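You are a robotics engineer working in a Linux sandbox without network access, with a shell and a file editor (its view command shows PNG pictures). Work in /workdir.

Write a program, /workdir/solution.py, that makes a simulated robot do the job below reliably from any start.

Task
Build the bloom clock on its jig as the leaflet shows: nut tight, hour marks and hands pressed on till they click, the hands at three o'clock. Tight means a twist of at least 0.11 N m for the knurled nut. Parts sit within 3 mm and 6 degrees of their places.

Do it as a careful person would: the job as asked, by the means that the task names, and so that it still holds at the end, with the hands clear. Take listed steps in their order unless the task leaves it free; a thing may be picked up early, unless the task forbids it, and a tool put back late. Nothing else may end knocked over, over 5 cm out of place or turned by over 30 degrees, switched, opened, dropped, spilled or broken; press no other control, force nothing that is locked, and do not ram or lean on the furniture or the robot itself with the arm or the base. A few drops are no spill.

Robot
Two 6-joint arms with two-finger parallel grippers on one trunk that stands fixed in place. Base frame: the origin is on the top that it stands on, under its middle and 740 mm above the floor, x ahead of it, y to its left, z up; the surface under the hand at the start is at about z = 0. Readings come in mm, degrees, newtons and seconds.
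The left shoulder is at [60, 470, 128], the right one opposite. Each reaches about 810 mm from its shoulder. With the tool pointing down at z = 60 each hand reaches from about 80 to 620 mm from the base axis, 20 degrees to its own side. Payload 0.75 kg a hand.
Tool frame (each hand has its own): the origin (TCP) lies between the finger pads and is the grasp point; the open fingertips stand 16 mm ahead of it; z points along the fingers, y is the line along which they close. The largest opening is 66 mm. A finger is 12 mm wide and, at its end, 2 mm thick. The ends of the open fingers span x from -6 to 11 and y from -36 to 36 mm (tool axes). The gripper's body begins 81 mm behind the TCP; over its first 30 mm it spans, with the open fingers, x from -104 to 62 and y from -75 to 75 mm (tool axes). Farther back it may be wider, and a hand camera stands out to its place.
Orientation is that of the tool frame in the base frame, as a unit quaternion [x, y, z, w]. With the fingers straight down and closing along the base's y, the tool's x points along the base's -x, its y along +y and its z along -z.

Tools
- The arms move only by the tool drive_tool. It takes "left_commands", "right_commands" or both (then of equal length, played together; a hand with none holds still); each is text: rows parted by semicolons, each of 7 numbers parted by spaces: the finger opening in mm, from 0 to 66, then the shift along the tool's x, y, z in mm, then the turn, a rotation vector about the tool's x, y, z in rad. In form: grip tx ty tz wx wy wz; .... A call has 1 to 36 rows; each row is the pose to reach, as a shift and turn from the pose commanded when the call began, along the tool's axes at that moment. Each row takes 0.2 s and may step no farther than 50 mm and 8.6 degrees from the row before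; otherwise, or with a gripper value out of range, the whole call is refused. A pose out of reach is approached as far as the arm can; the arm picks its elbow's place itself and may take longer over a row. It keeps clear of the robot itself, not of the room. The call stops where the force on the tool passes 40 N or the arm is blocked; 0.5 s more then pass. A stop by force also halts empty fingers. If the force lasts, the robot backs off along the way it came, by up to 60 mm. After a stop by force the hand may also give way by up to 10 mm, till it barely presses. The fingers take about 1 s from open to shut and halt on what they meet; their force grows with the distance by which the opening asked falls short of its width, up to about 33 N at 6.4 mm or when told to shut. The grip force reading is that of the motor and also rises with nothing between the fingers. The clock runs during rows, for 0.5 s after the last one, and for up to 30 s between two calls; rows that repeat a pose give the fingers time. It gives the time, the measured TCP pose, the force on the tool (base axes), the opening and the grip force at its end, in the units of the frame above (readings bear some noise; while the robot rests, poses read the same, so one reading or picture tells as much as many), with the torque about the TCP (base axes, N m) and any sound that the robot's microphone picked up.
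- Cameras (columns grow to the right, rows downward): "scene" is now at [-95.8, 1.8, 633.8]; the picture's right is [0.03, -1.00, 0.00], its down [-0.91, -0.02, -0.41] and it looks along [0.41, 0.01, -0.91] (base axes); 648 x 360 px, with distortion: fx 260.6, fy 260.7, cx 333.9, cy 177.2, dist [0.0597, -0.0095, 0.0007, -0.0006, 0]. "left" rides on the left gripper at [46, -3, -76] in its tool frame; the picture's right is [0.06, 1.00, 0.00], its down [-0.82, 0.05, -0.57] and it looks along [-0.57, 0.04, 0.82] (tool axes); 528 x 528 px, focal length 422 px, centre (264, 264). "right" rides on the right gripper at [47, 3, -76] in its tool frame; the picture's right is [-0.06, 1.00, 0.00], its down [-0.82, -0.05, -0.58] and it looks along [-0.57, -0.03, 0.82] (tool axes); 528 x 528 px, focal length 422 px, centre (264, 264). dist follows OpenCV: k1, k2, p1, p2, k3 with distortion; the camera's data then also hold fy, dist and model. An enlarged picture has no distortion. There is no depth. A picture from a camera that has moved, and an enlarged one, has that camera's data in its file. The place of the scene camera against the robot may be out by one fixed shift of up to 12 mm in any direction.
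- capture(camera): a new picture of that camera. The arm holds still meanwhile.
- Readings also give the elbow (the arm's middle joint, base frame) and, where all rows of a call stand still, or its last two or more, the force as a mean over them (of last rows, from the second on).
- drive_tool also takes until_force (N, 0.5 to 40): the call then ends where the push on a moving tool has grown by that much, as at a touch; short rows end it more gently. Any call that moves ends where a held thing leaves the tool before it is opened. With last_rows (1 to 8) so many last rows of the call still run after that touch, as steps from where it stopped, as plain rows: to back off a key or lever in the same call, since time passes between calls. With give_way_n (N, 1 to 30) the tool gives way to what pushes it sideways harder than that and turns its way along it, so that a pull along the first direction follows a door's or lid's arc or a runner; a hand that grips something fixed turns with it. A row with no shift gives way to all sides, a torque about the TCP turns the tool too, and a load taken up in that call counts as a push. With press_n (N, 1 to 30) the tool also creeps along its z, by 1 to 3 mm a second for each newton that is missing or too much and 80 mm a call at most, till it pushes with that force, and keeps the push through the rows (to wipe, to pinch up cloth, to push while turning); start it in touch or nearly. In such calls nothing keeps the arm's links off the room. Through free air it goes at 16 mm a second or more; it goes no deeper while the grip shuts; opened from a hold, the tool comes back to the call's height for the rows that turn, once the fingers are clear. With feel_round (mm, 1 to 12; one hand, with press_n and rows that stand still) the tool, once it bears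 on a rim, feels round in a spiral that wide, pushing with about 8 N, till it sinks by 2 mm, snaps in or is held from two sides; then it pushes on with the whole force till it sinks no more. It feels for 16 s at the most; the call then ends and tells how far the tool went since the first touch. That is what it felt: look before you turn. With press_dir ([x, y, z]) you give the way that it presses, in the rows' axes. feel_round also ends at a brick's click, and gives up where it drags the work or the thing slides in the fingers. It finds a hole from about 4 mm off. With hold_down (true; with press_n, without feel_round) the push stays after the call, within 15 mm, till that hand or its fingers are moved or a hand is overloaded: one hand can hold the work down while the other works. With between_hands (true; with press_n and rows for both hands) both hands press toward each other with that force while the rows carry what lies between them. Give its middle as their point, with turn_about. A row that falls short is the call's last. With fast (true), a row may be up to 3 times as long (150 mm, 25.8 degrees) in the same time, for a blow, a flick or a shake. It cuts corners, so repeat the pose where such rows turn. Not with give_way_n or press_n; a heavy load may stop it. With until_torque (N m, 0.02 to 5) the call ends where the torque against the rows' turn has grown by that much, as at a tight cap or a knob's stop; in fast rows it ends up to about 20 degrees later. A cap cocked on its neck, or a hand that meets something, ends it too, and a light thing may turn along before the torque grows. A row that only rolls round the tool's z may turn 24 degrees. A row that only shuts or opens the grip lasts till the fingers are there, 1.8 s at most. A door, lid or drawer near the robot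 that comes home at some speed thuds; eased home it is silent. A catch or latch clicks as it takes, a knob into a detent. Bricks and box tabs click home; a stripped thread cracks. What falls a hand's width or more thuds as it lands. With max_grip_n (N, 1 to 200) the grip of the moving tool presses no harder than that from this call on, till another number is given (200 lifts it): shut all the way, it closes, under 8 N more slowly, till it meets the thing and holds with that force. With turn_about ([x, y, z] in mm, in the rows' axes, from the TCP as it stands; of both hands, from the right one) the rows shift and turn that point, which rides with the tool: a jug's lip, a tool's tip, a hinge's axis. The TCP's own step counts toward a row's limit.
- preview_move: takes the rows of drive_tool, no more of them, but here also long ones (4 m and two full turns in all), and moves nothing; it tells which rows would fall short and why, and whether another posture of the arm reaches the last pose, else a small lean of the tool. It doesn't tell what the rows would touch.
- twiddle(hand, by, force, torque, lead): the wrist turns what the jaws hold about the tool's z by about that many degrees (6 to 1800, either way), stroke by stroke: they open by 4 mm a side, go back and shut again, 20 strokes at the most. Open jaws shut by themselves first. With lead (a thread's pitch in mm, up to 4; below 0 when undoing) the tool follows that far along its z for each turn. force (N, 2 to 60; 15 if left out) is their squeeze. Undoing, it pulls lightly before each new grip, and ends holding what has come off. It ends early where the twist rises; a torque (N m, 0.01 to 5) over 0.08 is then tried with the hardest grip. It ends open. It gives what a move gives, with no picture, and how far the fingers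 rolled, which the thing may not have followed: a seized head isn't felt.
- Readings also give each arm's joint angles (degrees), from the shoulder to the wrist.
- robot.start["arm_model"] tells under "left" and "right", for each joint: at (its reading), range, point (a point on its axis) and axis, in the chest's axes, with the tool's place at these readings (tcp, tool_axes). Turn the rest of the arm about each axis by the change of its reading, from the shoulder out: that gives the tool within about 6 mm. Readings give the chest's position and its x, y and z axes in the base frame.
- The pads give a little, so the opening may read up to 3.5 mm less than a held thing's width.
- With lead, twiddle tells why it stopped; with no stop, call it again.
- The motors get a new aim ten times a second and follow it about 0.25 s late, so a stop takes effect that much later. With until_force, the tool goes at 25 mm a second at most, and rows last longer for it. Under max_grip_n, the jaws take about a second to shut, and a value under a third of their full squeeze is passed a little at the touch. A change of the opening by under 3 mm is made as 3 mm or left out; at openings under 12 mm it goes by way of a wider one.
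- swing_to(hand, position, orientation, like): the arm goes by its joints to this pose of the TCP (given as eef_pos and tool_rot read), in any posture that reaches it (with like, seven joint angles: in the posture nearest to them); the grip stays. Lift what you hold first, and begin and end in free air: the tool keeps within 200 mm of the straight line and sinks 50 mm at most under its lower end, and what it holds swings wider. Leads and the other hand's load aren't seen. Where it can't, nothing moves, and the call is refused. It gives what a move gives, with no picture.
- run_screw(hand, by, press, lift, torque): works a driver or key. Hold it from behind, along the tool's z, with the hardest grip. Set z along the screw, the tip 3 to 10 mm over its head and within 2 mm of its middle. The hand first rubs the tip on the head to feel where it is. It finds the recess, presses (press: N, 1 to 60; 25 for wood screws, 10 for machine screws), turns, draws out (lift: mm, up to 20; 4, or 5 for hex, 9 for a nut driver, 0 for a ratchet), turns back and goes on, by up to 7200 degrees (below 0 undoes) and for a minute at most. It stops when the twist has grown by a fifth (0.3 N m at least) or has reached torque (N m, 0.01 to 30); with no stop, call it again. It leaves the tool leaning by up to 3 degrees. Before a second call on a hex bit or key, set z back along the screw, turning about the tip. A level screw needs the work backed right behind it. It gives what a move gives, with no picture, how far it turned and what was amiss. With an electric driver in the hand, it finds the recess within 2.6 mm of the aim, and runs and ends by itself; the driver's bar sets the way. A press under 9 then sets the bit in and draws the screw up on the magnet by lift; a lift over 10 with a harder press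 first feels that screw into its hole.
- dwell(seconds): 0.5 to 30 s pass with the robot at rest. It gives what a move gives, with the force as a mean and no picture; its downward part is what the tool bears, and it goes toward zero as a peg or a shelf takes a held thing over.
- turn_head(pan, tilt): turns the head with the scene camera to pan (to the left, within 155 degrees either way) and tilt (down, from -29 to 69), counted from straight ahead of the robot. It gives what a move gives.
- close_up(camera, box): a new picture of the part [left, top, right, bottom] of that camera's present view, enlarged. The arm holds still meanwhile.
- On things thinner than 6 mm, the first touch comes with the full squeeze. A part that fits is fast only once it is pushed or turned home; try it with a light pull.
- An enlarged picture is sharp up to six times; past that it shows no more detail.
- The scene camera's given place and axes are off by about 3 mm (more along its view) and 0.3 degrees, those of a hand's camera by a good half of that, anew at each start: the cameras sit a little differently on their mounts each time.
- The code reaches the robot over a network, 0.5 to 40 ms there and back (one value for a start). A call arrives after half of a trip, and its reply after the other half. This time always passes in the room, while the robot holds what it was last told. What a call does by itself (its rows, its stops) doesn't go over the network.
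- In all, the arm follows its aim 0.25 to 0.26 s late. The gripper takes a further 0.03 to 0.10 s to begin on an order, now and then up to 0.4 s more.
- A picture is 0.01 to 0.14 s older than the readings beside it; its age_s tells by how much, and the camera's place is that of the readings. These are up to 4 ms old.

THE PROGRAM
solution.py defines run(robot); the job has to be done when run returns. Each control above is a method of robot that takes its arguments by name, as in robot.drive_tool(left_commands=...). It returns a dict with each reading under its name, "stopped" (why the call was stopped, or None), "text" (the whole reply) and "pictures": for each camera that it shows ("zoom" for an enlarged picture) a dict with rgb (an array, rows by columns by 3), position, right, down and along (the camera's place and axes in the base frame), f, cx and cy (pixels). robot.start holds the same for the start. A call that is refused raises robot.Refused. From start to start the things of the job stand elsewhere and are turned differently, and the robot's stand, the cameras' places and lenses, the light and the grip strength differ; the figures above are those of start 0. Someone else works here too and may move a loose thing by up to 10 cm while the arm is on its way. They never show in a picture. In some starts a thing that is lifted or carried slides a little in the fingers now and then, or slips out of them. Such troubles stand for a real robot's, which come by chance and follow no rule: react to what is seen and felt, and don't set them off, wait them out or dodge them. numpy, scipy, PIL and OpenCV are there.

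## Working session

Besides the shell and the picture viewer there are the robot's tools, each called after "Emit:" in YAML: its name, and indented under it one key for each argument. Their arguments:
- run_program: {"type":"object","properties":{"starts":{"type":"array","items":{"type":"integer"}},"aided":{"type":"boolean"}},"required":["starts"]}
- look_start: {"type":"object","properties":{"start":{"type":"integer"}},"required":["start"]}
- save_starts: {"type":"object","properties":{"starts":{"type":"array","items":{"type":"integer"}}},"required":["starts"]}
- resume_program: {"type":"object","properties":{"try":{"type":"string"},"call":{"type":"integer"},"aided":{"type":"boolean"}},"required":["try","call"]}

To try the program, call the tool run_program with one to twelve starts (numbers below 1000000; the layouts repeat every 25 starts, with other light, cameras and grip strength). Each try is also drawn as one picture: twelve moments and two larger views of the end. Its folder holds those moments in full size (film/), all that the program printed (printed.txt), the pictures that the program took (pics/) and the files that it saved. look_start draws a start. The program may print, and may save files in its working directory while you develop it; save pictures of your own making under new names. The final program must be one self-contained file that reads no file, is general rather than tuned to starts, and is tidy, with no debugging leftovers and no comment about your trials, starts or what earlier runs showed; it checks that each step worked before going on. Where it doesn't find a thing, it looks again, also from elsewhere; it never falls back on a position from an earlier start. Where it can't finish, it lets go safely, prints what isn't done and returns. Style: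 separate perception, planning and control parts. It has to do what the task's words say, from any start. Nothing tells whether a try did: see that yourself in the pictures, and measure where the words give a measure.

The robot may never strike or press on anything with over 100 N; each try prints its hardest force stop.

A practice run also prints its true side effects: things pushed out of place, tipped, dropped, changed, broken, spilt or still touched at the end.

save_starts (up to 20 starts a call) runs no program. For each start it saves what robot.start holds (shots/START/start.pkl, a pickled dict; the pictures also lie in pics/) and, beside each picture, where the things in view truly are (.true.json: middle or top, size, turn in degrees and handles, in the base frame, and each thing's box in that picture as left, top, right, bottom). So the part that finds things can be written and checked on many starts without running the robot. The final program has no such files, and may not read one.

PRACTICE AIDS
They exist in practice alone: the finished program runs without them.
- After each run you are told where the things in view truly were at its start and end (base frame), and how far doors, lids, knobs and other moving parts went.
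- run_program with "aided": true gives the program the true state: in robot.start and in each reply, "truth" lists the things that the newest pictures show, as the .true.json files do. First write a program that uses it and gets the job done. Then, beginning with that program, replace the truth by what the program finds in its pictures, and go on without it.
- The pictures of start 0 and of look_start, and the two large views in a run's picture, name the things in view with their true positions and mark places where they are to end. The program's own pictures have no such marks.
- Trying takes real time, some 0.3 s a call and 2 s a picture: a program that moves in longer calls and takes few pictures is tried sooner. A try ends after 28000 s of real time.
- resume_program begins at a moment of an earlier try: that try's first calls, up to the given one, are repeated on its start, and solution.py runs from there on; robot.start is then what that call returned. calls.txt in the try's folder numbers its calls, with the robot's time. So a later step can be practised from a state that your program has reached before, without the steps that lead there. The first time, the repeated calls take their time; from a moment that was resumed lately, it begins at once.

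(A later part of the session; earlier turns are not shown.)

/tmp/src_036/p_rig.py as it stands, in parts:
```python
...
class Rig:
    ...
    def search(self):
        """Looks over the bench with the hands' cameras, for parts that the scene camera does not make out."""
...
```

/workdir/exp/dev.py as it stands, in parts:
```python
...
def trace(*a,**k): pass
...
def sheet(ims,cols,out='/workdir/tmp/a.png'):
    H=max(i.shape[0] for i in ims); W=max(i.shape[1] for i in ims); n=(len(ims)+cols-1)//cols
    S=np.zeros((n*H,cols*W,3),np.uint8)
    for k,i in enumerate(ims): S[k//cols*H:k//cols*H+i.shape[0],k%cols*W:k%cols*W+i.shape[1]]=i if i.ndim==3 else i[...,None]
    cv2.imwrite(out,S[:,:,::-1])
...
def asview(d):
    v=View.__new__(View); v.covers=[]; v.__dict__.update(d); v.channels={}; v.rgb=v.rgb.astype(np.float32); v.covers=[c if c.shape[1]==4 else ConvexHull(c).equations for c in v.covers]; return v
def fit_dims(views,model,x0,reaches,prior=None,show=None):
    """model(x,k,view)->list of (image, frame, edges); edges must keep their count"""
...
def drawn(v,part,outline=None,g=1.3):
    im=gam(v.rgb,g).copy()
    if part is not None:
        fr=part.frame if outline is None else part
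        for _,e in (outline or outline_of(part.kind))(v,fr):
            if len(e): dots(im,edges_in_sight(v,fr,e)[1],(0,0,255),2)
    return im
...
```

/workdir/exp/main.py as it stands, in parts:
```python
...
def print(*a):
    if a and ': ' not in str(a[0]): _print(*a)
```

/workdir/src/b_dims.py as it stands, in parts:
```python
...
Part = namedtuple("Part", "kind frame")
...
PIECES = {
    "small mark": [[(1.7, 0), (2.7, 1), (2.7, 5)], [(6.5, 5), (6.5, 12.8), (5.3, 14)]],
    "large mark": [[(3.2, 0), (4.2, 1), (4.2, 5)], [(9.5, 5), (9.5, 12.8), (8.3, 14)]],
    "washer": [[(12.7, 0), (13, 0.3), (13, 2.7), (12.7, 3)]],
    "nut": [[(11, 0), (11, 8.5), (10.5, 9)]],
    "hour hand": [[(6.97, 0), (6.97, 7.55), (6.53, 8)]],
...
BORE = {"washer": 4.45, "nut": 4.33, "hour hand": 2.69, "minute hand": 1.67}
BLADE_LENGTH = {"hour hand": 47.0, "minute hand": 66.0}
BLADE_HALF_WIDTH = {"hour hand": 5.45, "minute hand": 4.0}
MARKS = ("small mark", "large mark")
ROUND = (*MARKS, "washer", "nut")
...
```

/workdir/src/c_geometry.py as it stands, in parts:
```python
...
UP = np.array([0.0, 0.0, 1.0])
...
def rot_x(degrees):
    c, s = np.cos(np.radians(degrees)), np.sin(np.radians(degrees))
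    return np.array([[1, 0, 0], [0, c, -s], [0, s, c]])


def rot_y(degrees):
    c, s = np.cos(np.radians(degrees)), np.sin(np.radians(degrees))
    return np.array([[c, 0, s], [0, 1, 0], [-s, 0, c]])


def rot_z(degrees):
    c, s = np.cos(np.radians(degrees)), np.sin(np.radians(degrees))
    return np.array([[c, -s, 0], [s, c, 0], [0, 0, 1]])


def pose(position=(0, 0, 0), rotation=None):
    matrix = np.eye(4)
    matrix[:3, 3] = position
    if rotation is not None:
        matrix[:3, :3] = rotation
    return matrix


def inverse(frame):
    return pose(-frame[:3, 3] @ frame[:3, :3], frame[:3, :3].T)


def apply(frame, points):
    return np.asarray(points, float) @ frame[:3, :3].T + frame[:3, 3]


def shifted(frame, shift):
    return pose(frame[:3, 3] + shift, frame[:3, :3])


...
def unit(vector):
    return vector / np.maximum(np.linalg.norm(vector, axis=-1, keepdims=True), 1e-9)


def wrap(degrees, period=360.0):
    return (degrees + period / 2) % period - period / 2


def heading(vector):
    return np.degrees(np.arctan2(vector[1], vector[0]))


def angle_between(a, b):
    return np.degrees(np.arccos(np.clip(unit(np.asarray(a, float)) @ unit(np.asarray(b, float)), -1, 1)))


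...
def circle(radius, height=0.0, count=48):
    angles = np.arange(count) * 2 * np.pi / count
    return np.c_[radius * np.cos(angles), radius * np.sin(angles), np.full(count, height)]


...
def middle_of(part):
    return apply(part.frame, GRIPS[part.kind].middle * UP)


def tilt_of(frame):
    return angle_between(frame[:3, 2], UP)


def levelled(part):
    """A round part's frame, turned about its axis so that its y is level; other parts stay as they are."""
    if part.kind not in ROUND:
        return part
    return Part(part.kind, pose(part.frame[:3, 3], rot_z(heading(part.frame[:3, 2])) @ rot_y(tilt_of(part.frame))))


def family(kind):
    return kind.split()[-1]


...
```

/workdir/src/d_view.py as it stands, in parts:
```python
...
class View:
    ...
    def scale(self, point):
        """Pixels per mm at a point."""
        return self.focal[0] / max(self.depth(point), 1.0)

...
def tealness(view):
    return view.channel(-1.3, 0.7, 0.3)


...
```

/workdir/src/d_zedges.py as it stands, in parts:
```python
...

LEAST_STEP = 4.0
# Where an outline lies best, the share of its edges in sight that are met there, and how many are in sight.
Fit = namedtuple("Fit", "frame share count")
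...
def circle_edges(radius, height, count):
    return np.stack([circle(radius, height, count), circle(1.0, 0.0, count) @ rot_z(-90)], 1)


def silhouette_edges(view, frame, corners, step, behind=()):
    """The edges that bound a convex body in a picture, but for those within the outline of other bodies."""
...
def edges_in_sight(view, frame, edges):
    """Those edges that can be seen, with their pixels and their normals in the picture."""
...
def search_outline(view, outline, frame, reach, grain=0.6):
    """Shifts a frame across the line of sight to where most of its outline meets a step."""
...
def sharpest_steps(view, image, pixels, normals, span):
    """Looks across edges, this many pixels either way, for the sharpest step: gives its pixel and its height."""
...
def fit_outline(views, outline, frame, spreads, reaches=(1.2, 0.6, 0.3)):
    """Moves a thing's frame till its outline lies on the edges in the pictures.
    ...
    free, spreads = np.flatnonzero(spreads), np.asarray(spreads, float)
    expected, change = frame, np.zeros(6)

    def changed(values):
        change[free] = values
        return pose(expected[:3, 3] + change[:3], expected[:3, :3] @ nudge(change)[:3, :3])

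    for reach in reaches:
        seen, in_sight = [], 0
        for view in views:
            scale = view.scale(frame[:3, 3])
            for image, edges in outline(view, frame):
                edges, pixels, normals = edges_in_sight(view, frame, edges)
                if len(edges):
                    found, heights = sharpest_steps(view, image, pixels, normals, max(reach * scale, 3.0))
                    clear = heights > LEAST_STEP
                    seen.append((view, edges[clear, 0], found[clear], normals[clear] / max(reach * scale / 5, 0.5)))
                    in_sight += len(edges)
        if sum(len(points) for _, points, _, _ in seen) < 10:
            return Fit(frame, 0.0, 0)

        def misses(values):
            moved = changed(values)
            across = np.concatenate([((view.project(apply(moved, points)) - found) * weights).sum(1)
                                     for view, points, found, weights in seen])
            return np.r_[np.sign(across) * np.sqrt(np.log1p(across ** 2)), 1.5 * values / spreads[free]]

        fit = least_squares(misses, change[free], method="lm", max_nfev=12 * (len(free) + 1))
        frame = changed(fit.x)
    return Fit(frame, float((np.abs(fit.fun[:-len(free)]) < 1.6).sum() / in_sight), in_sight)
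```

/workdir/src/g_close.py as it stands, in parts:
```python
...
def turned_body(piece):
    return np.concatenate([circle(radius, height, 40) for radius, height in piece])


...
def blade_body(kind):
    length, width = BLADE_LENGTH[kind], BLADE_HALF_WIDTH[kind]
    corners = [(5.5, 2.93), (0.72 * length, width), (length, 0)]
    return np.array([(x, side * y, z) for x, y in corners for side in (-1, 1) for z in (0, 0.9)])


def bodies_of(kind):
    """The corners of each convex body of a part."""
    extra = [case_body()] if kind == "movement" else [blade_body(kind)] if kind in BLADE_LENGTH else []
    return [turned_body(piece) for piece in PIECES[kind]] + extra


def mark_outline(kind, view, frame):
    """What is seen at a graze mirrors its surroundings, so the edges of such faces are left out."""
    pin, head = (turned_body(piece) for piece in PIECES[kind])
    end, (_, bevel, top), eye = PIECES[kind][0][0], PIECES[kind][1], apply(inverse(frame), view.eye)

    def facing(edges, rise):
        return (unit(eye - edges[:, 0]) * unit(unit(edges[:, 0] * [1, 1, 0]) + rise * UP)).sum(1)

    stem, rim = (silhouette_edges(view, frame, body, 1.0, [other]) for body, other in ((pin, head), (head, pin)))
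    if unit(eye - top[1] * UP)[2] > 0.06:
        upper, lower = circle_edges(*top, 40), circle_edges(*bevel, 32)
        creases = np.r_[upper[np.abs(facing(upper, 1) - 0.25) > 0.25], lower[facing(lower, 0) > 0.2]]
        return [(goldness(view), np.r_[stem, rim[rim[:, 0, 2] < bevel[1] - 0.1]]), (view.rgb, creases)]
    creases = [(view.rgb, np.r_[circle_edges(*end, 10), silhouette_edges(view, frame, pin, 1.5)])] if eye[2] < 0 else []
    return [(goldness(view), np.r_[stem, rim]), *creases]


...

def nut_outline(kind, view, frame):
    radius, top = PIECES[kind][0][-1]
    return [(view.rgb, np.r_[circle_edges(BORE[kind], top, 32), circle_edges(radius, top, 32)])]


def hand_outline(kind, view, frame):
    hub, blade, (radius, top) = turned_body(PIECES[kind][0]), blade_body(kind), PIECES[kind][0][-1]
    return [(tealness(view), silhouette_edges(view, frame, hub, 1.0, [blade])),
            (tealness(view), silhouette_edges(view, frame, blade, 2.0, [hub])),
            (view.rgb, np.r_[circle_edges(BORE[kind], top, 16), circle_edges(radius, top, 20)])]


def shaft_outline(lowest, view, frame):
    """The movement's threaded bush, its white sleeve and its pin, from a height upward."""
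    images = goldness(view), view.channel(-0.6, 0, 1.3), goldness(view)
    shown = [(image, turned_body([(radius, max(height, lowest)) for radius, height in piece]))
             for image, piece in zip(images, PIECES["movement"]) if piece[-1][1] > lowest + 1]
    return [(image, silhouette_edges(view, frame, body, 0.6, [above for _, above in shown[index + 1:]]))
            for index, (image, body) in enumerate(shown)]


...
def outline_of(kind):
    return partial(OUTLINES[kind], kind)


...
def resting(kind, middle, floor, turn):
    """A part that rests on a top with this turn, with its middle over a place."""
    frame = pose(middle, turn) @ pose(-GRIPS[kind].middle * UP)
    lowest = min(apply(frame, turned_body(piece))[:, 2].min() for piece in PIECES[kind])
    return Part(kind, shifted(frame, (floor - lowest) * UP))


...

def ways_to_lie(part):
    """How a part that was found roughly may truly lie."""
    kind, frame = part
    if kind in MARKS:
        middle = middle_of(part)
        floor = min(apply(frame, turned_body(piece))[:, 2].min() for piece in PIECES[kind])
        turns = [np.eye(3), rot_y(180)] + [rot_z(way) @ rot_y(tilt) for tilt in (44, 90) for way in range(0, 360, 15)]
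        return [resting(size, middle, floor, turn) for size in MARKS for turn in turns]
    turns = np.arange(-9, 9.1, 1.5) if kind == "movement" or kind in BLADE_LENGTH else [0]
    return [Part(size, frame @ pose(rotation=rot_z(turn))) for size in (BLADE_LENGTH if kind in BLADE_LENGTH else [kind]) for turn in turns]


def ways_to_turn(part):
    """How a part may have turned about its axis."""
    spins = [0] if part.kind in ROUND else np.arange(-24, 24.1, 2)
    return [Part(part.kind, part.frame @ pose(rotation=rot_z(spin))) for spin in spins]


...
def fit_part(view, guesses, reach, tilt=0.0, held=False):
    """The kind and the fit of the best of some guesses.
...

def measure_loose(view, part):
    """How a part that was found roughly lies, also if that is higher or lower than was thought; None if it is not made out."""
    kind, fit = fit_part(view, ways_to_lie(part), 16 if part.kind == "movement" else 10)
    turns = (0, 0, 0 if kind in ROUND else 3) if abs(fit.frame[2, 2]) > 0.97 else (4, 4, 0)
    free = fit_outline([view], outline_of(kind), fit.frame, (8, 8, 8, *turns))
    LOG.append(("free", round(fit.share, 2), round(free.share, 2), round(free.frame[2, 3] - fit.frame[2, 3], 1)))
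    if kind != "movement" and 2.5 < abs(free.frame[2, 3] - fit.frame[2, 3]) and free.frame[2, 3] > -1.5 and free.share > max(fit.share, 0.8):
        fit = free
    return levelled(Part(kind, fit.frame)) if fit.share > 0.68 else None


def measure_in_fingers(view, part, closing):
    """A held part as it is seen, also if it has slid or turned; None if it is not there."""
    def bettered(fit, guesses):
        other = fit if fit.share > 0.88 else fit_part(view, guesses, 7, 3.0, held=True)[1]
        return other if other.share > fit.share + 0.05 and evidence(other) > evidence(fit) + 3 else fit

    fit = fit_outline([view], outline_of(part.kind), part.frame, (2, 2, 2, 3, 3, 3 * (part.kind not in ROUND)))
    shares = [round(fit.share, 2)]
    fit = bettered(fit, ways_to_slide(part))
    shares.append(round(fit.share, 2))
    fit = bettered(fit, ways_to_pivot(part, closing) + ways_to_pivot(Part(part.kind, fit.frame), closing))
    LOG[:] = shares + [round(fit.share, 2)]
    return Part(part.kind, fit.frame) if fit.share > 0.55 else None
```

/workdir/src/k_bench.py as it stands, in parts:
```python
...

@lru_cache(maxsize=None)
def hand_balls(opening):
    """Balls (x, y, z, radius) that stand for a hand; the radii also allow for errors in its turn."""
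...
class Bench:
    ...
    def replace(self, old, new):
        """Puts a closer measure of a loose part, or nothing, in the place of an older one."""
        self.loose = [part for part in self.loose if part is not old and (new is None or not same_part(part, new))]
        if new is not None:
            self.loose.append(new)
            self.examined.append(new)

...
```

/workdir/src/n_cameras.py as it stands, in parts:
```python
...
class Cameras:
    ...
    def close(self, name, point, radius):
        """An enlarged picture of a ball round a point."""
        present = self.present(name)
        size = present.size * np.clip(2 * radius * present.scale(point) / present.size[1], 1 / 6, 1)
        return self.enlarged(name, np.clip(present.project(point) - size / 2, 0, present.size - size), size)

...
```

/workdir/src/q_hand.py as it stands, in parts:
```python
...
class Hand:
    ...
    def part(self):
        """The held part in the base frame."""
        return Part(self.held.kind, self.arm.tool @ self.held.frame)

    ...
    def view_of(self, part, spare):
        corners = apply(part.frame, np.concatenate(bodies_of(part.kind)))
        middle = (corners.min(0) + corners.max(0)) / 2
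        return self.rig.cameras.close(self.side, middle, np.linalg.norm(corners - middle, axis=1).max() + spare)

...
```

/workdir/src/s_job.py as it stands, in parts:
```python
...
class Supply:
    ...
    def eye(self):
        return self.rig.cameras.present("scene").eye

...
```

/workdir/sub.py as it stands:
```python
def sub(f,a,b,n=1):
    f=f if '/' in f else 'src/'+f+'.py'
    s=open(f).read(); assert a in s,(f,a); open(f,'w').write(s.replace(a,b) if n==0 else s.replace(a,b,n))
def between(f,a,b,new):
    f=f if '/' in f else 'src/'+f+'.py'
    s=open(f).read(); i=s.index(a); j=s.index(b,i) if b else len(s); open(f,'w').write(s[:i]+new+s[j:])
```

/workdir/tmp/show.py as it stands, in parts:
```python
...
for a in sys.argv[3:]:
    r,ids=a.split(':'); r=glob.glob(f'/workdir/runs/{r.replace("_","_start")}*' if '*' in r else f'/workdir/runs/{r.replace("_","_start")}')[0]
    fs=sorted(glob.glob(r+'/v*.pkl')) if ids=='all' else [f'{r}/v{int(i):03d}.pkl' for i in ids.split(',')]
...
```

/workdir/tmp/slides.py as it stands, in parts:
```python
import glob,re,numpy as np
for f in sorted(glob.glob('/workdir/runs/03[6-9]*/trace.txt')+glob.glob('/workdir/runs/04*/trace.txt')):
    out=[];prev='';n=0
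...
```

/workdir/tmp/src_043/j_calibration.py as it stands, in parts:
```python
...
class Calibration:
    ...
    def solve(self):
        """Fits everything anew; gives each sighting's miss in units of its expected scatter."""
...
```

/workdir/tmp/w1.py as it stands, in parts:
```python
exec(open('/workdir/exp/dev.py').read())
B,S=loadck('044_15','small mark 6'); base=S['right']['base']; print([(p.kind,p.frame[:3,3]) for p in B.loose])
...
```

```bash
cd /workdir; cat src/d_view.py | sed -n 1,130p; cat src/n_cameras.py
```

```text
# ======================================================================================
# Perception: pictures
# ======================================================================================

def stated_frame(picture):
    """The camera pose that comes with a picture."""
    axes = np.c_[picture["right"], picture["down"], picture["along"]]
    return pose(picture["position"], Rotation.from_matrix(axes).as_matrix())


class View:
    """A picture together with the pose of its camera."""

    def __init__(self, picture, frame):
        self.rgb = np.asarray(picture["rgb"], np.float32)
        self.size = np.array(self.rgb.shape[1::-1])
        self.focal = np.array([picture["f"], picture.get("fy", picture["f"])], float)
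        self.centre = np.array([picture["cx"], picture["cy"]], float)
        self.lens = picture.get("dist")
        self.stated = stated_frame(picture)
        self.frame = frame
        self.covers = []
        self.channels = {}

    @property
    def eye(self):
        return self.frame[:3, 3]

    def depth(self, points):
        return (np.asarray(points, float) - self.eye) @ self.frame[:3, 2]

    def scale(self, point):
        """Pixels per mm at a point."""
        return self.focal[0] / max(self.depth(point), 1.0)

    def project(self, points):
        local = (np.asarray(points, float) - self.eye) @ self.frame[:3, :3]
        flat = local[..., :2] / np.maximum(local[..., 2:], 1.0)
        if self.lens is not None:
            square = np.minimum((flat ** 2).sum(-1, keepdims=True), 4.0)
            flat = flat * (1 + self.lens[0] * square + self.lens[1] * square ** 2)
        return flat * self.focal + self.centre

    def shows(self, pixels, margin=0.0):
        return np.all((pixels > margin) & (pixels < self.size - margin), axis=-1)

    def cover(self, corners):
        """Notes a convex body that is in the way, such as a finger."""
        self.covers.append(ConvexHull(corners).equations)

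    def hidden(self, points):
        result = np.zeros(len(points), bool)
        for planes in self.covers:
            rates = (points - self.eye) @ planes[:, :3].T
            cuts = -(planes @ np.r_[self.eye, 1]) / np.where(rates == 0, 1e-9, rates)
            result |= np.where(rates < 0, cuts, 0).max(1) < np.where(rates < 0, 1, cuts).min(1)
        return result

    def overlaps(self, points, corners):
        """Which points show within the outline of a convex body, before or behind it."""
        hull = cv2.convexHull(self.project(corners).astype(np.float32))[:, 0]
        sides = np.roll(hull, -1, 0) - hull
        return np.all(((self.project(points)[:, None] - hull) * sides[:, ::-1] * [-1, 1]).sum(2) > 0, axis=1)

    def ray(self, pixels):
        flat = (np.asarray(pixels, float) - self.centre) / self.focal
        return unit(np.concatenate([flat, np.ones_like(flat[..., :1])], -1)) @ self.frame[:3, :3].T

    def on_plane(self, pixels, height):
        ray = self.ray(pixels)
        return self.eye + ray * (height - self.eye[2]) / ray[..., 2:]

    def sample(self, image, pixels, border=cv2.BORDER_REPLICATE):
        """Values of an image at a two-dimensional array of pixels."""
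        pixels = np.clip(pixels - 0.5, -1e4, 1e4).astype(np.float32)
        return cv2.remap(image, pixels[..., 0], pixels[..., 1], cv2.INTER_LINEAR, borderMode=border)

    def flatten(self, image, frame, half, per_mm):
        """An image as it lies in the xy plane of a frame: rows along x, columns along y."""
        steps = np.arange(-round(half * per_mm), round(half * per_mm) + 1) / per_mm
        x, y = np.meshgrid(steps, steps, indexing="ij")
        shrink = self.scale(frame[:3, 3]) / per_mm
        if shrink > 1.5:
            image = cv2.GaussianBlur(image, (0, 0), 0.4 * shrink)
        return self.sample(image, self.project(apply(frame, np.stack([x, y, 0 * x], -1))), cv2.BORDER_CONSTANT)

    def paint_over(self, corners, colour, spare):
        """Blots out a convex body, and so many pixels round it."""
        hull = cv2.convexHull(self.project(corners).astype(np.int32))
        cv2.fillConvexPoly(self.rgb, hull, colour)
        cv2.polylines(self.rgb, [hull], True, colour, 2 * spare + 1)
        self.channels = {}

    def channel(self, *weights):
        """A weighted sum of red, green and blue."""
        if weights not in self.channels:
            self.channels[weights] = self.rgb @ np.array(weights, np.float32)
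        return self.channels[weights]


def finger_covers(opening, margin=0.5):
    """The corners of both fingers in the tool frame, a little enlarged."""
    corners = np.concatenate([box_corners((least - margin, inner - margin, FINGERTIP_Z - height + margin),
                                          (most + margin, outer + margin, FINGERTIP_Z - height + margin))
                              for height, least, most, inner, outer in FINGER[:2]]) + [0, opening / 2, 0]
    return [corners, corners * [1, -1, 1]]


def peak(scores):
    """Where an array is highest, counted from its middle to a part of a cell, and how high."""
    row, column = np.unravel_index(np.argmax(scores), scores.shape)
    place = np.array([row, column], float)
    for axis, line, index in ((0, scores[:, column], row), (1, scores[row], column)):
        if 0 < index < len(line) - 1:
            before, at, after = line[index - 1:index + 2]
            place[axis] += 0.5 * (before - after) / min(before - 2 * at + after, -1e-9)
    return place - (np.array(scores.shape) - 1) / 2, float(scores[row, column])


def brightness(view):
    return view.channel(0.33, 0.34, 0.33)


def darkness(view):
    return view.channel(-0.33, -0.34, -0.33)


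def woodness(view):
    return view.channel(1, 0, -1.1)


# ======================================================================================
# Control: the cameras
# ======================================================================================

class Cameras:
    """Takes pictures, takes the colour cast out of them and gives them their true camera poses."""

    def __init__(self, link, arms, calibration):
        self.link, self.arms, self.calibration = link, arms, calibration
        self.last = dict(link.start["pictures"])
        self.casts = {name: table_colour(picture["rgb"]) for name, picture in self.last.items()}

    def view_of(self, name, picture):
        if name == "scene":
            view = View(picture, stated_frame(picture) @ self.calibration.mounts[name])
        else:
            arm = self.arms[name]
            view = View(picture, arm.tool @ self.calibration.mounts[name])
            for corners in finger_covers(arm.opening):
                view.cover(apply(arm.tool, corners))
        view.rgb *= self.casts[name].mean() / self.casts[name]
        return view

    def whole(self, name):
        self.last[name] = self.link.call("capture", camera=name)["pictures"][name]
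        return self.present(name)

    def present(self, name):
        """How a camera stands now, with its last whole picture."""
        return self.view_of(name, self.last[name])

    def enlarged(self, name, corner, size):
        box = [int(round(value)) for value in (*corner, *(corner + size))]
        return self.view_of(name, self.link.call("close_up", camera=name, box=box)["pictures"]["zoom"])

    def close(self, name, point, radius):
        """An enlarged picture of a ball round a point."""
        present = self.present(name)
        size = present.size * np.clip(2 * radius * present.scale(point) / present.size[1], 1 / 6, 1)
        return self.enlarged(name, np.clip(present.project(point) - size / 2, 0, present.size - size), size)

    def survey(self):
        """The whole bench from the scene camera, pieced together from enlarged pictures."""
        whole = self.whole("scene")
        places = box_skin((*BENCH_LOW, 0), (*BENCH_HIGH, 0), 20)
        pixels = np.clip(whole.project(places), 1, whole.size - 1)
        size = whole.size * max(0.52 * whole.focal[0] / whole.size[0], 1 / 6)
        tiles = []
        for cell in np.unique((pixels - pixels.min(0)) // (size - 8), axis=0):
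            tile = self.enlarged("scene", np.clip(pixels.min(0) + cell * (size - 8) - 4, 0, whole.size - size), size)
            grid = np.stack(np.meshgrid(*(np.arange(4.0, length - 4, 4) for length in tile.size)), -1)
            same = whole.sample(whole.rgb, whole.project(tile.eye + 500 * tile.ray(grid)))
            tile.rgb *= np.median(same / np.maximum(tile.sample(tile.rgb, grid), 1))
            tiles.append(tile)
        return overhead(tiles, BENCH_LOW, BENCH_HIGH, 1.5)
```

```bash
cd /workdir; cat > tmp/n1.py <<'E'
exec(open('/workdir/exp/dev.py').read())
import re
def load(f):
    tag,v,res,kw,arms=pickle.load(open(f,'rb')); return tag,asview(v),res,kw
def heights(v,part,reach=0.3):
    out=[]
    for im,e in outline_of(part.kind)(v,part.frame):
        e,px,n=edges_in_sight(v,part.frame,e)
        if len(e): out.append(sharpest_steps(v,im,px,n,max(reach*v.scale(part.frame[:3,3]),3))[1])
    return out
def noise(v,im,span):
    r=np.random.default_rng(0); px=r.uniform(20,len(v.rgb)-20,(200,2)); return np.percentile(sharpest_steps(v,im,px,circle(1,0,200)[:,:2],span)[1],[25,50,75])
for d in sorted(glob.glob('/workdir/runs/04[34]*')):
    for l in open(d+'/trace.txt'):
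        m=re.match(r'\s*(\d+) t=\d+ (hover|examine|left) nut',l)
        if m:
            tag,v,res,kw=load(f'{d}/v{int(m[1]):03d}.pkl'); p=Part(*res); h=heights(v,p)[0]
            print(d[-10:],m[1],m[2],re.search(r'\[\(([\d.]+)',l)[1],'outer',np.percentile(h[32:],[10,50,90]),'noise',noise(v,v.rgb,max(.3*v.scale(p.frame[:3,3]),3)),round(v.scale(p.frame[:3,3])))
E
python3 tmp/n1.py
```

```text
043_start0 39 examine 0.98 outer [ 6.72 18.53 31.74] noise [1.8  2.17 2.73] 11
043_start0 40 hover 0.97 outer [ 8.94 28.13 42.78] noise [2.3  2.8  3.52] 14
043_start0 49 left 0.89 outer [12.86 31.74 85.81] noise [ 3.1   5.43 12.19] 14
43_start10 39 examine 0.91 outer [10.58 23.29 43.73] noise [3.   3.83 4.95] 11
43_start10 40 hover 0.97 outer [21.9  41.24 84.85] noise [3.86 4.81 5.83] 14
43_start10 49 left 0.94 outer [ 11.26  54.88 108.53] noise [ 5.22  7.84 15.59] 14
43_start11 50 examine 0.97 outer [ 9.39 23.38 41.41] noise [2.85 3.59 4.39] 11
43_start11 51 hover 0.92 outer [17.13 43.66 61.59] noise [3.59 4.59 5.66] 14
43_start11 60 left 0.94 outer [20.07 41.21 95.25] noise [ 4.75  7.66 16.37] 14
43_start12 44 examine 0.95 outer [ 9.26 22.52 50.28] noise [1.34 1.61 2.21] 11
43_start12 45 hover 0.98 outer [13.08 41.34 85.88] noise [1.74 2.22 2.76] 14
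43_start12 54 left 0.88 outer [ 14.88  52.72 116.94] noise [ 2.56  5.49 13.4 ] 14
43_start13 38 examine 0.92 outer [ 4.14 14.99 34.34] noise [1.64 2.04 2.51] 11
43_start13 39 hover 0.97 outer [10.27 37.5  68.88] noise [2.13 2.6  3.17] 14
43_start13 48 left 0.88 outer [ 17.16  46.72 110.28] noise [ 2.78  5.61 11.19] 14
043_start2 35 examine 0.97 outer [10.1  20.24 37.57] noise [2.47 3.06 3.88] 11
043_start2 36 hover 1.0 outer [ 8.95 29.5  57.19] noise [3.22 4.02 4.89] 14
043_start2 45 left 0.88 outer [13.07 40.32 94.25] noise [ 4.08  6.1  11.66] 14
043_start8 36 examine 0.98 outer [16.68 33.1  57.02] noise [2.52 3.25 4.11] 11
043_start8 37 hover 0.98 outer [22.32 49.01 84.69] noise [3.6  4.41 5.5 ] 14
043_start8 46 left 0.95 outer [ 12.23  42.21 117.67] noise [ 4.33  6.69 11.58] 14
043_start9 43 examine 1.0 outer [ 79.2  104.46 136.82] noise [2.65 3.42 4.38] 11
043_start9 44 hover 0.97 outer [ 6.92 27.35 60.12] noise [3.64 4.38 5.55] 14
043_start9 53 left 0.95 outer [ 14.98  45.61 110.56] noise [ 4.7   6.66 11.17] 14
44_start14 46 examine 0.97 outer [13.39 23.81 44.85] noise [1.64 2.02 2.72] 11
44_start14 47 hover 0.98 outer [ 6.75 24.29 62.13] noise [2.12 2.66 3.37] 14
44_start14 56 left 0.94 outer [  8.86  32.71 100.57] noise [ 2.92  4.81 10.54] 14
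44_start15 44 examine 0.92 outer [ 6.22 23.3  48.22] noise [1.7  2.05 2.62] 11
44_start15 45 hover 1.0 outer [ 35.99  64.3  111.05] noise [2.34 2.86 3.59] 14
44_start15 97 examine 0.69 outer [ 4.38 21.67 56.28] noise [1.64 2.25 2.9 ] 11
44_start15 98 hover 0.66 outer [ 30.64  88.79 145.07] noise [2.43 3.04 4.27] 14
44_start15 109 left 0.73 outer [ 8.89 25.58 97.91] noise [ 3.78  8.72 17.07] 15
44_start16 115 examine 0.97 outer [ 6.28 18.16 22.13] noise [3.63 4.38 5.34] 11
44_start16 116 hover 0.66 outer [3.64 5.66 7.92] noise [4.27 5.17 6.28] 14
44_start16 121 examine 0.98 outer [ 6.48 13.07 38.85] noise [3.59 4.29 5.03] 11
44_start16 122 hover 0.97 outer [ 9.73 41.91 71.1 ] noise [4.34 5.42 6.86] 14
44_start16 129 examine 0.98 outer [20.03 45.19 79.56] noise [3.55 4.55 5.92] 11
44_start16 130 hover 0.94 outer [18.89 27.46 52.63] noise [4.58 5.97 7.16] 14
44_start16 139 left 0.94 outer [ 29.34  78.53 114.95] noise [ 5.5   7.58 11.69] 14
44_start17 39 examine 0.94 outer [ 5.59 21.06 42.75] noise [1.28 1.53 2.08] 11
44_start17 40 hover 0.97 outer [23.26 42.49 75.3 ] noise [1.69 2.1  2.67] 14
44_start17 49 left 0.92 outer [ 18.29  47.54 104.49] noise [ 2.31  4.77 10.43] 14
44_start18 117 examine 0.97 outer [ 8.58 21.8  38.09] noise [1.44 1.85 2.38] 11
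44_start18 118 hover 1.0 outer [15.67 36.81 72.63] noise [1.88 2.38 2.87] 14
44_start18 125 examine 0.95 outer [  8.15  45.7  113.63] noise [ 2.11  4.01 13.48] 11
44_start18 126 hover 0.97 outer [ 16.89  69.75 159.21] noise [ 2.55  5.26 12.38] 14
44_start18 135 left 0.98 outer [ 32.8   88.7  122.15] noise [ 2.77  5.76 14.28] 14
44_start19 56 examine 0.92 outer [ 3.73 21.65 33.61] noise [1.47 1.74 2.31] 11
44_start19 57 hover 0.98 outer [15.87 28.54 48.13] noise [1.81 2.21 2.76] 14
44_start19 64 examine 0.95 outer [ 7.86 33.04 54.58] noise [ 2.41  4.54 10.73] 11
44_start19 65 hover 0.94 outer [13.2  31.78 60.92] noise [2.47 3.98 8.44] 14
44_start19 74 left 0.92 outer [14.32 39.02 95.14] noise [2.37 4.45 9.77] 14
```

```bash
cd /workdir; cat > tmp/n2.py <<'E'
exec(open('/workdir/tmp/n1.py').read().split('for d in')[0])
R={}
for d in sorted(glob.glob('/workdir/runs/043*'))+sorted(glob.glob('/workdir/runs/044*'))[2:3]:
    for f in sorted(glob.glob(d+'/v*.pkl')):
        tag,v,res,kw=load(f)
        if not isinstance(res,tuple) or tag=='shaft': continue
        p=Part(*res); h=np.concatenate(heights(v,p)); R.setdefault((p.kind,tag),[]).append((round(float(np.median(h)),1),f[-16:-4]))
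for k in sorted(R): print(k,len(R[k]),sorted(R[k])[:2])
E
python3 tmp/n2.py
```

```text
('hour hand', 'examine') 9 [(30.1, '_start2/v248'), (35.7, '_start0/v234')]
('hour hand', 'held') 29 [(23.1, '_start2/v259'), (23.6, '_start9/v249')]
('hour hand', 'hover') 9 [(27.0, '_start0/v235'), (34.0, '_start8/v229')]
('hour hand', 'seated') 8 [(29.4, '_start2/v262'), (31.1, '_start0/v249')]
('large mark', 'examine') 44 [(11.4, 'start16/v251'), (14.7, '_start2/v114')]
('large mark', 'held') 87 [(6.4, 'start16/v255'), (10.2, '_start2/v086')]
('large mark', 'hover') 42 [(15.4, 'start16/v252'), (20.2, '_start2/v115')]
('minute hand', 'examine') 10 [(21.5, 'start16/v515'), (30.1, '_start2/v264')]
('minute hand', 'held') 30 [(24.3, '_start2/v274'), (24.5, '_start2/v269')]
('minute hand', 'hover') 10 [(30.2, 'start13/v283'), (30.8, '_start2/v265')]
('minute hand', 'over') 1 [(37.3, 'start16/v550')]
('minute hand', 'seated') 8 [(30.8, '_start2/v277'), (32.1, '_start8/v257')]
('movement', 'examine') 10 [(18.5, 'start16/v012'), (21.3, '_start2/v002')]
('movement', 'held') 23 [(13.0, '_start0/v008'), (13.3, '_start0/v007')]
('movement', 'hover') 10 [(19.7, '_start2/v003'), (22.6, 'start16/v013')]
('movement', 'left') 9 [(18.6, '_start2/v011'), (24.2, 'start13/v012')]
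('nut', 'examine') 11 [(20.2, '_start2/v035'), (34.1, '_start8/v036')]
('nut', 'held') 19 [(30.0, 'start16/v133'), (38.3, '_start2/v040')]
('nut', 'hover') 11 [(5.8, 'start16/v116'), (26.0, '_start0/v040')]
('nut', 'left') 9 [(45.0, '_start2/v045'), (47.3, '_start0/v049')]
('nut', 'nut') 77 [(40.4, '_start2/v046'), (44.4, '_start2/v059')]
('small mark', 'examine') 84 [(15.4, '_start2/v138'), (15.4, '_start2/v150')]
('small mark', 'held') 161 [(19.3, '_start0/v219'), (27.2, '_start2/v184')]
('small mark', 'hover') 82 [(16.9, '_start0/v216'), (21.2, '_start9/v220')]
('washer', 'examine') 10 [(29.7, '_start2/v013'), (30.3, 'start13/v014')]
('washer', 'held') 19 [(30.4, 'start11/v034'), (39.4, '_start2/v018')]
('washer', 'hover') 10 [(39.2, '_start0/v016'), (40.0, '_start2/v014')]
('washer', 'left') 8 [(25.3, '_start9/v028'), (25.9, '_start8/v026')]
```

```bash
cd /workdir; cat > tmp/n3.py <<'E'
exec(open('/workdir/tmp/n1.py').read().split('for d in')[0])
# nut underside radii
vs=[];fr=[]
for i in (54,55,61,62,97,98):
    tag,v,res,kw=load(f'runs/044_start15/v{i:03d}.pkl'); g=Part(*kw['part']); k,f=fit_part(v,[g],6); vs.append(v); fr.append(f.frame)
def model(x,k,v):
    F=shifted(fr[k],np.r_[x[2+2*k:4+2*k],0]); return [(v.rgb,F,np.r_[circle_edges(x[0],9,32),circle_edges(x[1],9,32)])]
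ims=[]; print(fit_dims(vs,model,[5.3,10.5]+[0]*12,(0.5,0.3,0.3),show=ims)); sheet([cv2.resize(i,(400,400)) for i in ims[::2]],3)
E
python3 tmp/n3.py; grep -n "def goldness" -B1 -A22 src/d_view.py; cat sub.py
```

```text
(array([ 5.39, 10.52,  0.01,  0.03, -0.02,  0.03,  0.01,  0.02, -0.02,  0.02, -0.21,  0.39,  0.01,  0.01]), np.float64(0.010793412236673823))
132-
133:def goldness(view):
134-    return view.channel(0, 1, -1.55)
135-
136-
137-def redness(view):
138-    return view.channel(1, -1.6, 0)
139-
140-
141-def tealness(view):
142-    return view.channel(-1.3, 0.7, 0.3)
143-
144-
145-def yellow_share(view):
146-    """Near 0 on the table, about 0.5 on wood and over 0.7 on gold."""
147-    return 1 - (view.rgb[..., 2] + 2) / (view.rgb[..., 0] + 2)
148-
149-
150-def table_colour(rgb):
151-    """The colour of what is grey in a picture that is mostly table."""
152-    pixels = np.asarray(rgb, np.float32)[::4, ::4].reshape(-1, 3)
153-    pixels = pixels[pixels.min(1) > 0.6 * np.percentile(pixels[pixels > 0], 70)]
154-    return np.median(pixels[pixels.min(1) > 0.72 * pixels.max(1)], 0)
155-
def sub(f,a,b,n=1):
    f=f if '/' in f else 'src/'+f+'.py'
    s=open(f).read(); assert a in s,(f,a); open(f,'w').write(s.replace(a,b) if n==0 else s.replace(a,b,n))
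def between(f,a,b,new):
    f=f if '/' in f else 'src/'+f+'.py'
    s=open(f).read(); i=s.index(a); j=s.index(b,i) if b else len(s); open(f,'w').write(s[:i]+new+s[j:])
```

```bash
cd /workdir; cat > tmp/ed.py <<'E'
from sub import *
sub('b_dims','''BLADE_LENGTH = {''','''NUT_COUNTERSINK = 5.39  # on its underside
BLADE_LENGTH = {''')
sub('b_dims','"nut": [[(11, 0), (11, 8.5), (10.5, 9)]]','"nut": [[(10.5, 0), (11, 0.5), (11, 8.5), (10.5, 9)]]')
sub('d_zedges','LEAST_STEP = 4.0\n','LEAST_STEP, GRAIN_STEP = 4.0, 8.5\n')
sub('d_zedges','seen, in_sight = [], 0','seen, steps = [], []')
sub('d_zedges','in_sight += len(edges)','steps.extend(heights)')
sub('d_zedges','''    return Fit(frame, float((np.abs(fit.fun[:-len(free)]) < 1.6).sum() / in_sight), in_sight)''',
'''    met = (np.abs(fit.fun[:-len(free)]) < 1.6).sum() * (np.median(steps) > GRAIN_STEP)
    return Fit(frame, float(met / len(steps)), len(steps))''')
between('g_close','def nut_outline','def shaft_outline','''def nut_outline(kind, view, frame):
    radius, top = PIECES[kind][0][-1]
    rise = unit(apply(inverse(frame), view.eye) - top / 2 * UP)[2]
    bore, height = (BORE[kind], top) if rise > 0 else (NUT_COUNTERSINK, 0)
    end = [circle_edges(bore, height, 32), circle_edges(radius, height, 32)] if abs(rise) > 0.15 else []
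    side = [silhouette_edges(view, frame, turned_body(PIECES[kind][0]), 1.2)] if abs(rise) < 0.45 else []
    return [(view.rgb, np.concatenate(end + side))]


def hand_outline(kind, view, frame):
    hub, blade, (radius, top) = turned_body(PIECES[kind][0]), blade_body(kind), PIECES[kind][0][-1]
    creases = [(view.rgb, np.r_[circle_edges(BORE[kind], top, 16), circle_edges(radius, top, 20)])]
    return [(tealness(view), silhouette_edges(view, frame, hub, 1.0, [blade])),
            (tealness(view), silhouette_edges(view, frame, blade, 2.0, [hub]))] + creases * (tilt_of_sight(view, frame) < 75)


''')
sub('g_close','''def mark_outline(''','''def tilt_of_sight(view, frame):
    """How far from its axis a part is seen."""
    return angle_between(frame[:3, 2], view.eye - frame[:3, 3])


def mark_outline(''')
sub('g_close','''    rise = unit(apply(inverse(frame), view.eye) - top / 2 * UP)[2]
    bore, height = (BORE[kind], top) if rise > 0 else (NUT_COUNTERSINK, 0)
    end = [circle_edges(bore, height, 32), circle_edges(radius, height, 32)] if abs(rise) > 0.15 else []
    side = [silhouette_edges(view, frame, turned_body(PIECES[kind][0]), 1.2)] if abs(rise) < 0.45 else []
''','''    rise = 90 - tilt_of_sight(view, frame)
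    bore, height = (BORE[kind], top) if rise > 0 else (NUT_COUNTERSINK, 0)
    end = [circle_edges(bore, height, 32), circle_edges(radius, height, 32)] if abs(rise) > 10 else []
    side = [silhouette_edges(view, frame, turned_body(PIECES[kind][0]), 1.2)] if abs(rise) < 25 else []
''')
sub('g_close','''def bodies_of(kind):''','''@lru_cache(maxsize=None)
def bodies_of(kind):''')
sub('g_close','''    lowest = min(apply(frame, turned_body(piece))[:, 2].min() for piece in PIECES[kind])
    return Part(kind, shifted(frame, (floor - lowest) * UP))''','''    return Part(kind, shifted(frame, (floor - corners_of(Part(kind, frame))[:, 2].min()) * UP))''')
sub('g_close','''def tilt_of_sight(''','''def corners_of(part):
    return apply(part.frame, np.concatenate(bodies_of(part.kind)))


def centre_of(part):
    """The middle of the box round a part."""
    corners = corners_of(part)
    return (corners.min(0) + corners.max(0)) / 2


def tilt_of_sight(''')
between('g_close','def ways_to_lie','def ways_to_turn','''def kinds_like(kind):
    return [other for other in PIECES if family(other) == family(kind)]


def ways_to_lie(part):
    """How a part that was found roughly may truly lie on a level top."""
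    kind, frame = part
    if kind in (*MARKS, "nut"):
        turns = [np.eye(3), rot_y(180)] + [rot_z(way) @ rot_y(tilt) for tilt in (44, 90) for way in range(0, 360, 15) if kind in MARKS]
        return [resting(size, middle_of(part), corners_of(part)[:, 2].min(), turn) for size in kinds_like(kind) for turn in turns]
    turns = [0] if kind in ROUND else np.arange(-9, 9.1, 1.5)
    return [Part(size, frame @ pose(rotation=rot_z(turn))) for size in kinds_like(kind) for turn in turns]


def ways_to_fall(part):
    """How a part that was found roughly may lie or lean in any way."""
    if part.kind in BLADE_LENGTH:
        ways = [way for way in range(0, 360, 4) if abs(wrap(way - heading(part.frame[:3, 0]), 180)) < 35]
        turns = [rot_z(way) @ rot_y(dip) @ rot_x(roll) for way in ways for dip in range(-30, 31, 15) for roll in range(0, 360, 45)]
    else:
        tilts = range(0, {"washer": 91, "movement": 31}.get(part.kind, 181), 15)
        axes = [rot_z(way) @ rot_y(tilt) for tilt in tilts for way in np.linspace(0, 360, int(24 * np.sin(np.radians(tilt))) + 1, False)]
        turns = [axis @ rot_z(spin) for axis in axes for spin in ([0] if part.kind in ROUND else range(0, 90, 6))]
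    parts = [Part(size, pose(rotation=turn)) for size in kinds_like(part.kind) for turn in turns]
    return [Part(other.kind, shifted(other.frame, centre_of(part) - centre_of(other))) for other in parts]


''')
between('g_close','def measure_loose','def measure_in_fingers','''def measure_lying(view, part):
    """The kind and the fit of a part that was found roughly, if it lies on a level top, be that higher or lower than was thought."""
    kind, fit = fit_part(view, ways_to_lie(part), 16 if part.kind == "movement" else 10)
    turns = (0, 0, 0 if kind in ROUND else 3) if abs(fit.frame[2, 2]) > 0.97 else (4, 4, 0)
    free = fit_outline([view], outline_of(kind), fit.frame, (8, 8, 8, *turns))
    LOG.append(("free", round(fit.share, 2), round(free.share, 2), round(free.frame[2, 3] - fit.frame[2, 3], 1)))
    if kind != "movement" and 2.5 < abs(free.frame[2, 3] - fit.frame[2, 3]) and free.frame[2, 3] > -1.5 and free.share > max(fit.share, 0.8):
        fit = free
    return kind, fit


def crossing(eyes, points):
    """Where the lines from some eyes through some points come nearest to each other."""
    across = [np.eye(3) - np.outer(ray, ray) for ray in unit(np.subtract(points, eyes))]
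    return np.linalg.solve(sum(across), sum(matrix @ eye for matrix, eye in zip(across, eyes)))


def measure_fallen(views, part):
    """The kind and the fit of a part that lies or leans in any way, from two pictures."""
    def sought(view, guess):
        return search_outline(view, outline_of(guess.kind), guess.frame, 16, 1.1)

    def fitted(kind, found):
        outline, spreads = outline_of(kind), np.array([4, 4, 4, 12, 12, 12 * (kind not in ROUND)])
        frame = pose(crossing([view.eye for view in views], [fit.frame[:3, 3] for fit in found]), found[0].frame[:3, :3])
        frame = fit_outline(views, outline, frame, spreads, (3, 2, 1.2, 0.8)).frame
        return Fit(frame, *np.mean([fit_outline([view], outline, frame, spreads / 8)[1:] for view in views], 0))

    first = sorted(((sought(views[0], guess), guess) for guess in ways_to_fall(part)), key=lambda item: -item[0].share)
    both = sorted(((guess.kind, [fit, sought(views[1], guess)]) for fit, guess in first[:150]), key=lambda item: -sum(fit.share for fit in item[1]))
    fits = [(kind, fitted(kind, found)) for kind, found in both[:16]]
    LOG[:] = [(round(f.share, 2), k[:2], round(angle_between(f.frame[:3, 2], UP))) for k, f in fits]
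    return max(fits, key=lambda item: item[1].share)


def measure_loose(views, part):
    """How a part that was found roughly lies; None if that is not plain from one picture, or not made out in two."""
    kind, fit = max((measure_lying(view, part) for view in views), key=lambda item: item[1].share)
    if fit.share < 0.84 and len(views) > 1:
        other_kind, other = measure_fallen(views, part)
        if other.share > fit.share + 0.08:
            kind, fit = other_kind, other
    return levelled(Part(kind, fit.frame)) if fit.share > (0.68 if len(views) > 1 else 0.84) else None


''')
sub('q_hand','''        corners = apply(part.frame, np.concatenate(bodies_of(part.kind)))
        middle = (corners.min(0) + corners.max(0)) / 2
        return self.rig.cameras.close(self.side, middle, np.linalg.norm(corners - middle, axis=1).max() + spare)''',
'''        return self.rig.cameras.close(self.side, centre_of(part), np.linalg.norm(corners_of(part) - centre_of(part), axis=1).max() + spare)''')
E
python3 tmp/ed.py
cat > tmp/f1.py <<'E'
exec(open('/workdir/tmp/n1.py').read().split('for d in')[0])
ims=[]
for a in sys.argv[1:]:
    r,i=a.split(':'); d=f'runs/{r.replace("_","_start")}'; L=[load(f'{d}/v{int(i)+k:03d}.pkl') for k in (0,1)]; vs=[l[1] for l in L]; p=Part(*L[0][3]['part'])
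    t=time.time(); k,f=measure_fallen(vs,p); print(a,k,f.frame[:3,3],'tilt',round(tilt_of(f.frame)),round(f.share,2),f'{time.time()-t:.0f}s',[(float(s),kk,tt) for s,kk,tt in LOG[:16:2]],round(angle_between(*[v.eye-f.frame[:3,3] for v in vs])),flush=True)
    ims+=[cv2.resize(drawn(v,Part(k,f.frame)),(270,270),interpolation=cv2.INTER_AREA) for v in vs]
sheet(ims,6)
E
python3 tmp/f1.py 044_14:333 044_15:345 044_15:352 044_18:409 044_18:420 044_19:301 044_19:364 044_16:500 044_16:504 044_16:31 044_18:21 044_15:54
```

```text
Traceback (most recent call last):
  File "/workdir/tmp/f1.py", line 5, in <module>
    t=time.time(); k,f=measure_fallen(vs,p); print(a,k,f.frame[:3,3],'tilt',round(tilt_of(f.frame)),round(f.share,2),f'{time.time()-t:.0f}s',[(float(s),kk,tt) for s,kk,tt in LOG[:16:2]],round(angle_between(*[v.eye-f.frame[:3,3] for v in vs])),flush=True)
                       ~~~~~~~~~~~~~~^^^^^^
  File "/workdir/src/g_close.py", line 236, in measure_fallen
    first = sorted(((sought(views[0], guess), guess) for guess in ways_to_fall(part)), key=lambda item: -item[0].share)
  File "/workdir/src/g_close.py", line 236, in <genexpr>
    first = sorted(((sought(views[0], guess), guess) for guess in ways_to_fall(part)), key=lambda item: -item[0].share)
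                     ~~~~~~^^^^^^^^^^^^^^^^^
  File "/workdir/src/g_close.py", line 228, in sought
    return search_outline(view, outline_of(guess.kind), guess.frame, 16, 1.1)
  File "/workdir/src/d_zedges.py", line 62, in search_outline
    for image, edges in outline(view, frame):
                        ~~~~~~~^^^^^^^^^^^^^
  File "/workdir/src/g_close.py", line 78, in hand_outline
    (tealness(view), silhouette_edges(view, frame, blade, 2.0, [hub]))] + creases * (tilt_of_sight(view, frame) < 75)
                                                                          ~~~~~~~~^~~~~~~~~~~~~~~~~~~~~~~~~~~~~~~~~~~
TypeError: can't multiply sequence by non-int of type 'numpy.bool'
```

View /workdir/tmp/a.png

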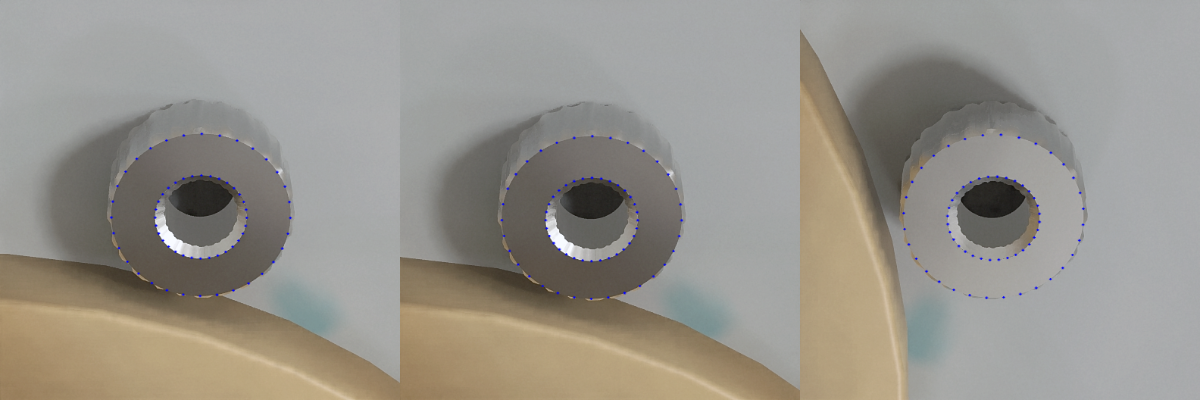

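```bash
cd /workdir; cat > tmp/ed.py <<'E'
from sub import *
sub('g_close','''    creases = [(view.rgb, np.r_[circle_edges(BORE[kind], top, 16), circle_edges(radius, top, 20)])]
''','''    creases = [(view.rgb, np.r_[circle_edges(BORE[kind], top, 16), circle_edges(radius, top, 20)])] if tilt_of_sight(view, frame) < 80 else []
''')
sub('g_close','''[hub]))] + creases * (tilt_of_sight(view, frame) < 75)''','''[hub])), *creases]''')
E
python3 tmp/ed.py
python3 tmp/f1.py 044_14:333 044_15:345 044_15:352 044_18:409 044_18:420 044_19:301 044_19:364 044_16:500 044_16:504 044_16:31 044_18:21 044_15:54
```

```text
044_14:333 hour hand [ 301.71 -224.17    6.94] tilt 89 0.92 18s [(0.92, 'ho', 89), (0.92, 'ho', 89), (0.71, 'mi', 87), (0.74, 'ho', 87), (0.92, 'ho', 89), (0.92, 'ho', 89), (0.72, 'mi', 87), (0.91, 'ho', 89)] 26
044_15:345 minute hand [ 319.35 -186.91   12.15] tilt 15 0.99 14s [(0.48, 'mi', 131), (0.99, 'mi', 15), (0.66, 'ho', 15), (0.99, 'mi', 15), (0.36, 'ho', 130), (0.57, 'mi', 159), (0.59, 'ho', 11), (0.99, 'mi', 15)] 26
044_15:352 minute hand [ 319.28 -186.71   11.61] tilt 15 0.99 16s [(0.98, 'mi', 15), (0.66, 'mi', 162), (0.44, 'ho', 130), (0.66, 'mi', 162), (0.68, 'ho', 16), (0.45, 'mi', 138), (0.63, 'ho', 160), (0.66, 'mi', 162)] 26
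044_18:409 hour hand [ 297.72 -233.      8.42] tilt 173 0.98 15s [(0.98, 'ho', 173), (0.98, 'ho', 173), (0.98, 'ho', 173), (0.55, 'ho', 16), (0.56, 'ho', 17), (0.98, 'ho', 173), (0.62, 'ho', 21), (0.98, 'ho', 173)] 25
044_18:420 hour hand [ 297.55 -233.04    9.09] tilt 174 0.99 14s [(0.98, 'ho', 173), (0.98, 'ho', 173), (0.6, 'ho', 21), (0.57, 'ho', 22), (0.59, 'ho', 22), (0.59, 'ho', 21), (0.58, 'ho', 21), (0.59, 'ho', 21)] 26
044_19:301 hour hand [ 357.42 -342.7    19.19] tilt 90 0.98 14s [(0.98, 'ho', 90), (0.98, 'ho', 90), (0.97, 'ho', 90), (0.57, 'ho', 86), (0.97, 'ho', 90), (0.98, 'ho', 90), (0.97, 'ho', 90), (0.38, 'ho', 41)] 25
044_19:364 minute hand [305.58 -41.17  72.  ] tilt 90 0.97 14s [(0.97, 'mi', 90), (0.75, 'ho', 87), (0.97, 'mi', 90), (0.78, 'ho', 85), (0.97, 'mi', 90), (0.77, 'ho', 87), (0.56, 'mi', 50), (0.96, 'mi', 90)] 23
044_16:500 minute hand [280.73 -10.99  66.97] tilt 16 0.94 15s [(0.94, 'mi', 16), (0.74, 'mi', 148), (0.5, 'ho', 117), (0.69, 'mi', 157), (0.63, 'ho', 162), (0.93, 'mi', 16), (0.5, 'ho', 69), (0.63, 'ho', 17)] 22
044_16:504 minute hand [280.8  -11.21  67.4 ] tilt 16 0.94 15s [(0.93, 'mi', 16), (0.64, 'ho', 16), (0.71, 'mi', 148), (0.49, 'ho', 115), (0.65, 'ho', 162), (0.69, 'mi', 149), (0.58, 'ho', 169), (0.63, 'ho', 16)] 22
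044_16:31 washer [ 379.23 -279.15   17.4 ] tilt 25 1.0 1s [(1.0, 'wa', 25), (1.0, 'wa', 25), (1.0, 'wa', 25), (1.0, 'wa', 25), (0.46, 'wa', 44), (1.0, 'wa', 25), (1.0, 'wa', 25), (0.41, 'wa', 42)] 26
044_18:21 washer [ 394.34 -359.45   22.88] tilt 30 1.0 1s [(1.0, 'wa', 30), (1.0, 'wa', 31), (1.0, 'wa', 31), (1.0, 'wa', 31), (1.0, 'wa', 29), (1.0, 'wa', 29), (1.0, 'wa', 31), (1.0, 'wa', 30)] 25
044_15:54 nut [ 227.66 -130.92    9.32] tilt 180 1.0 2s [(0.62, 'nu', 1), (0.7, 'nu', 2), (0.68, 'nu', 1), (1.0, 'nu', 180), (0.74, 'nu', 11), (0.74, 'nu', 2), (0.62, 'nu', 1), (1.0, 'nu', 180)] 26
```

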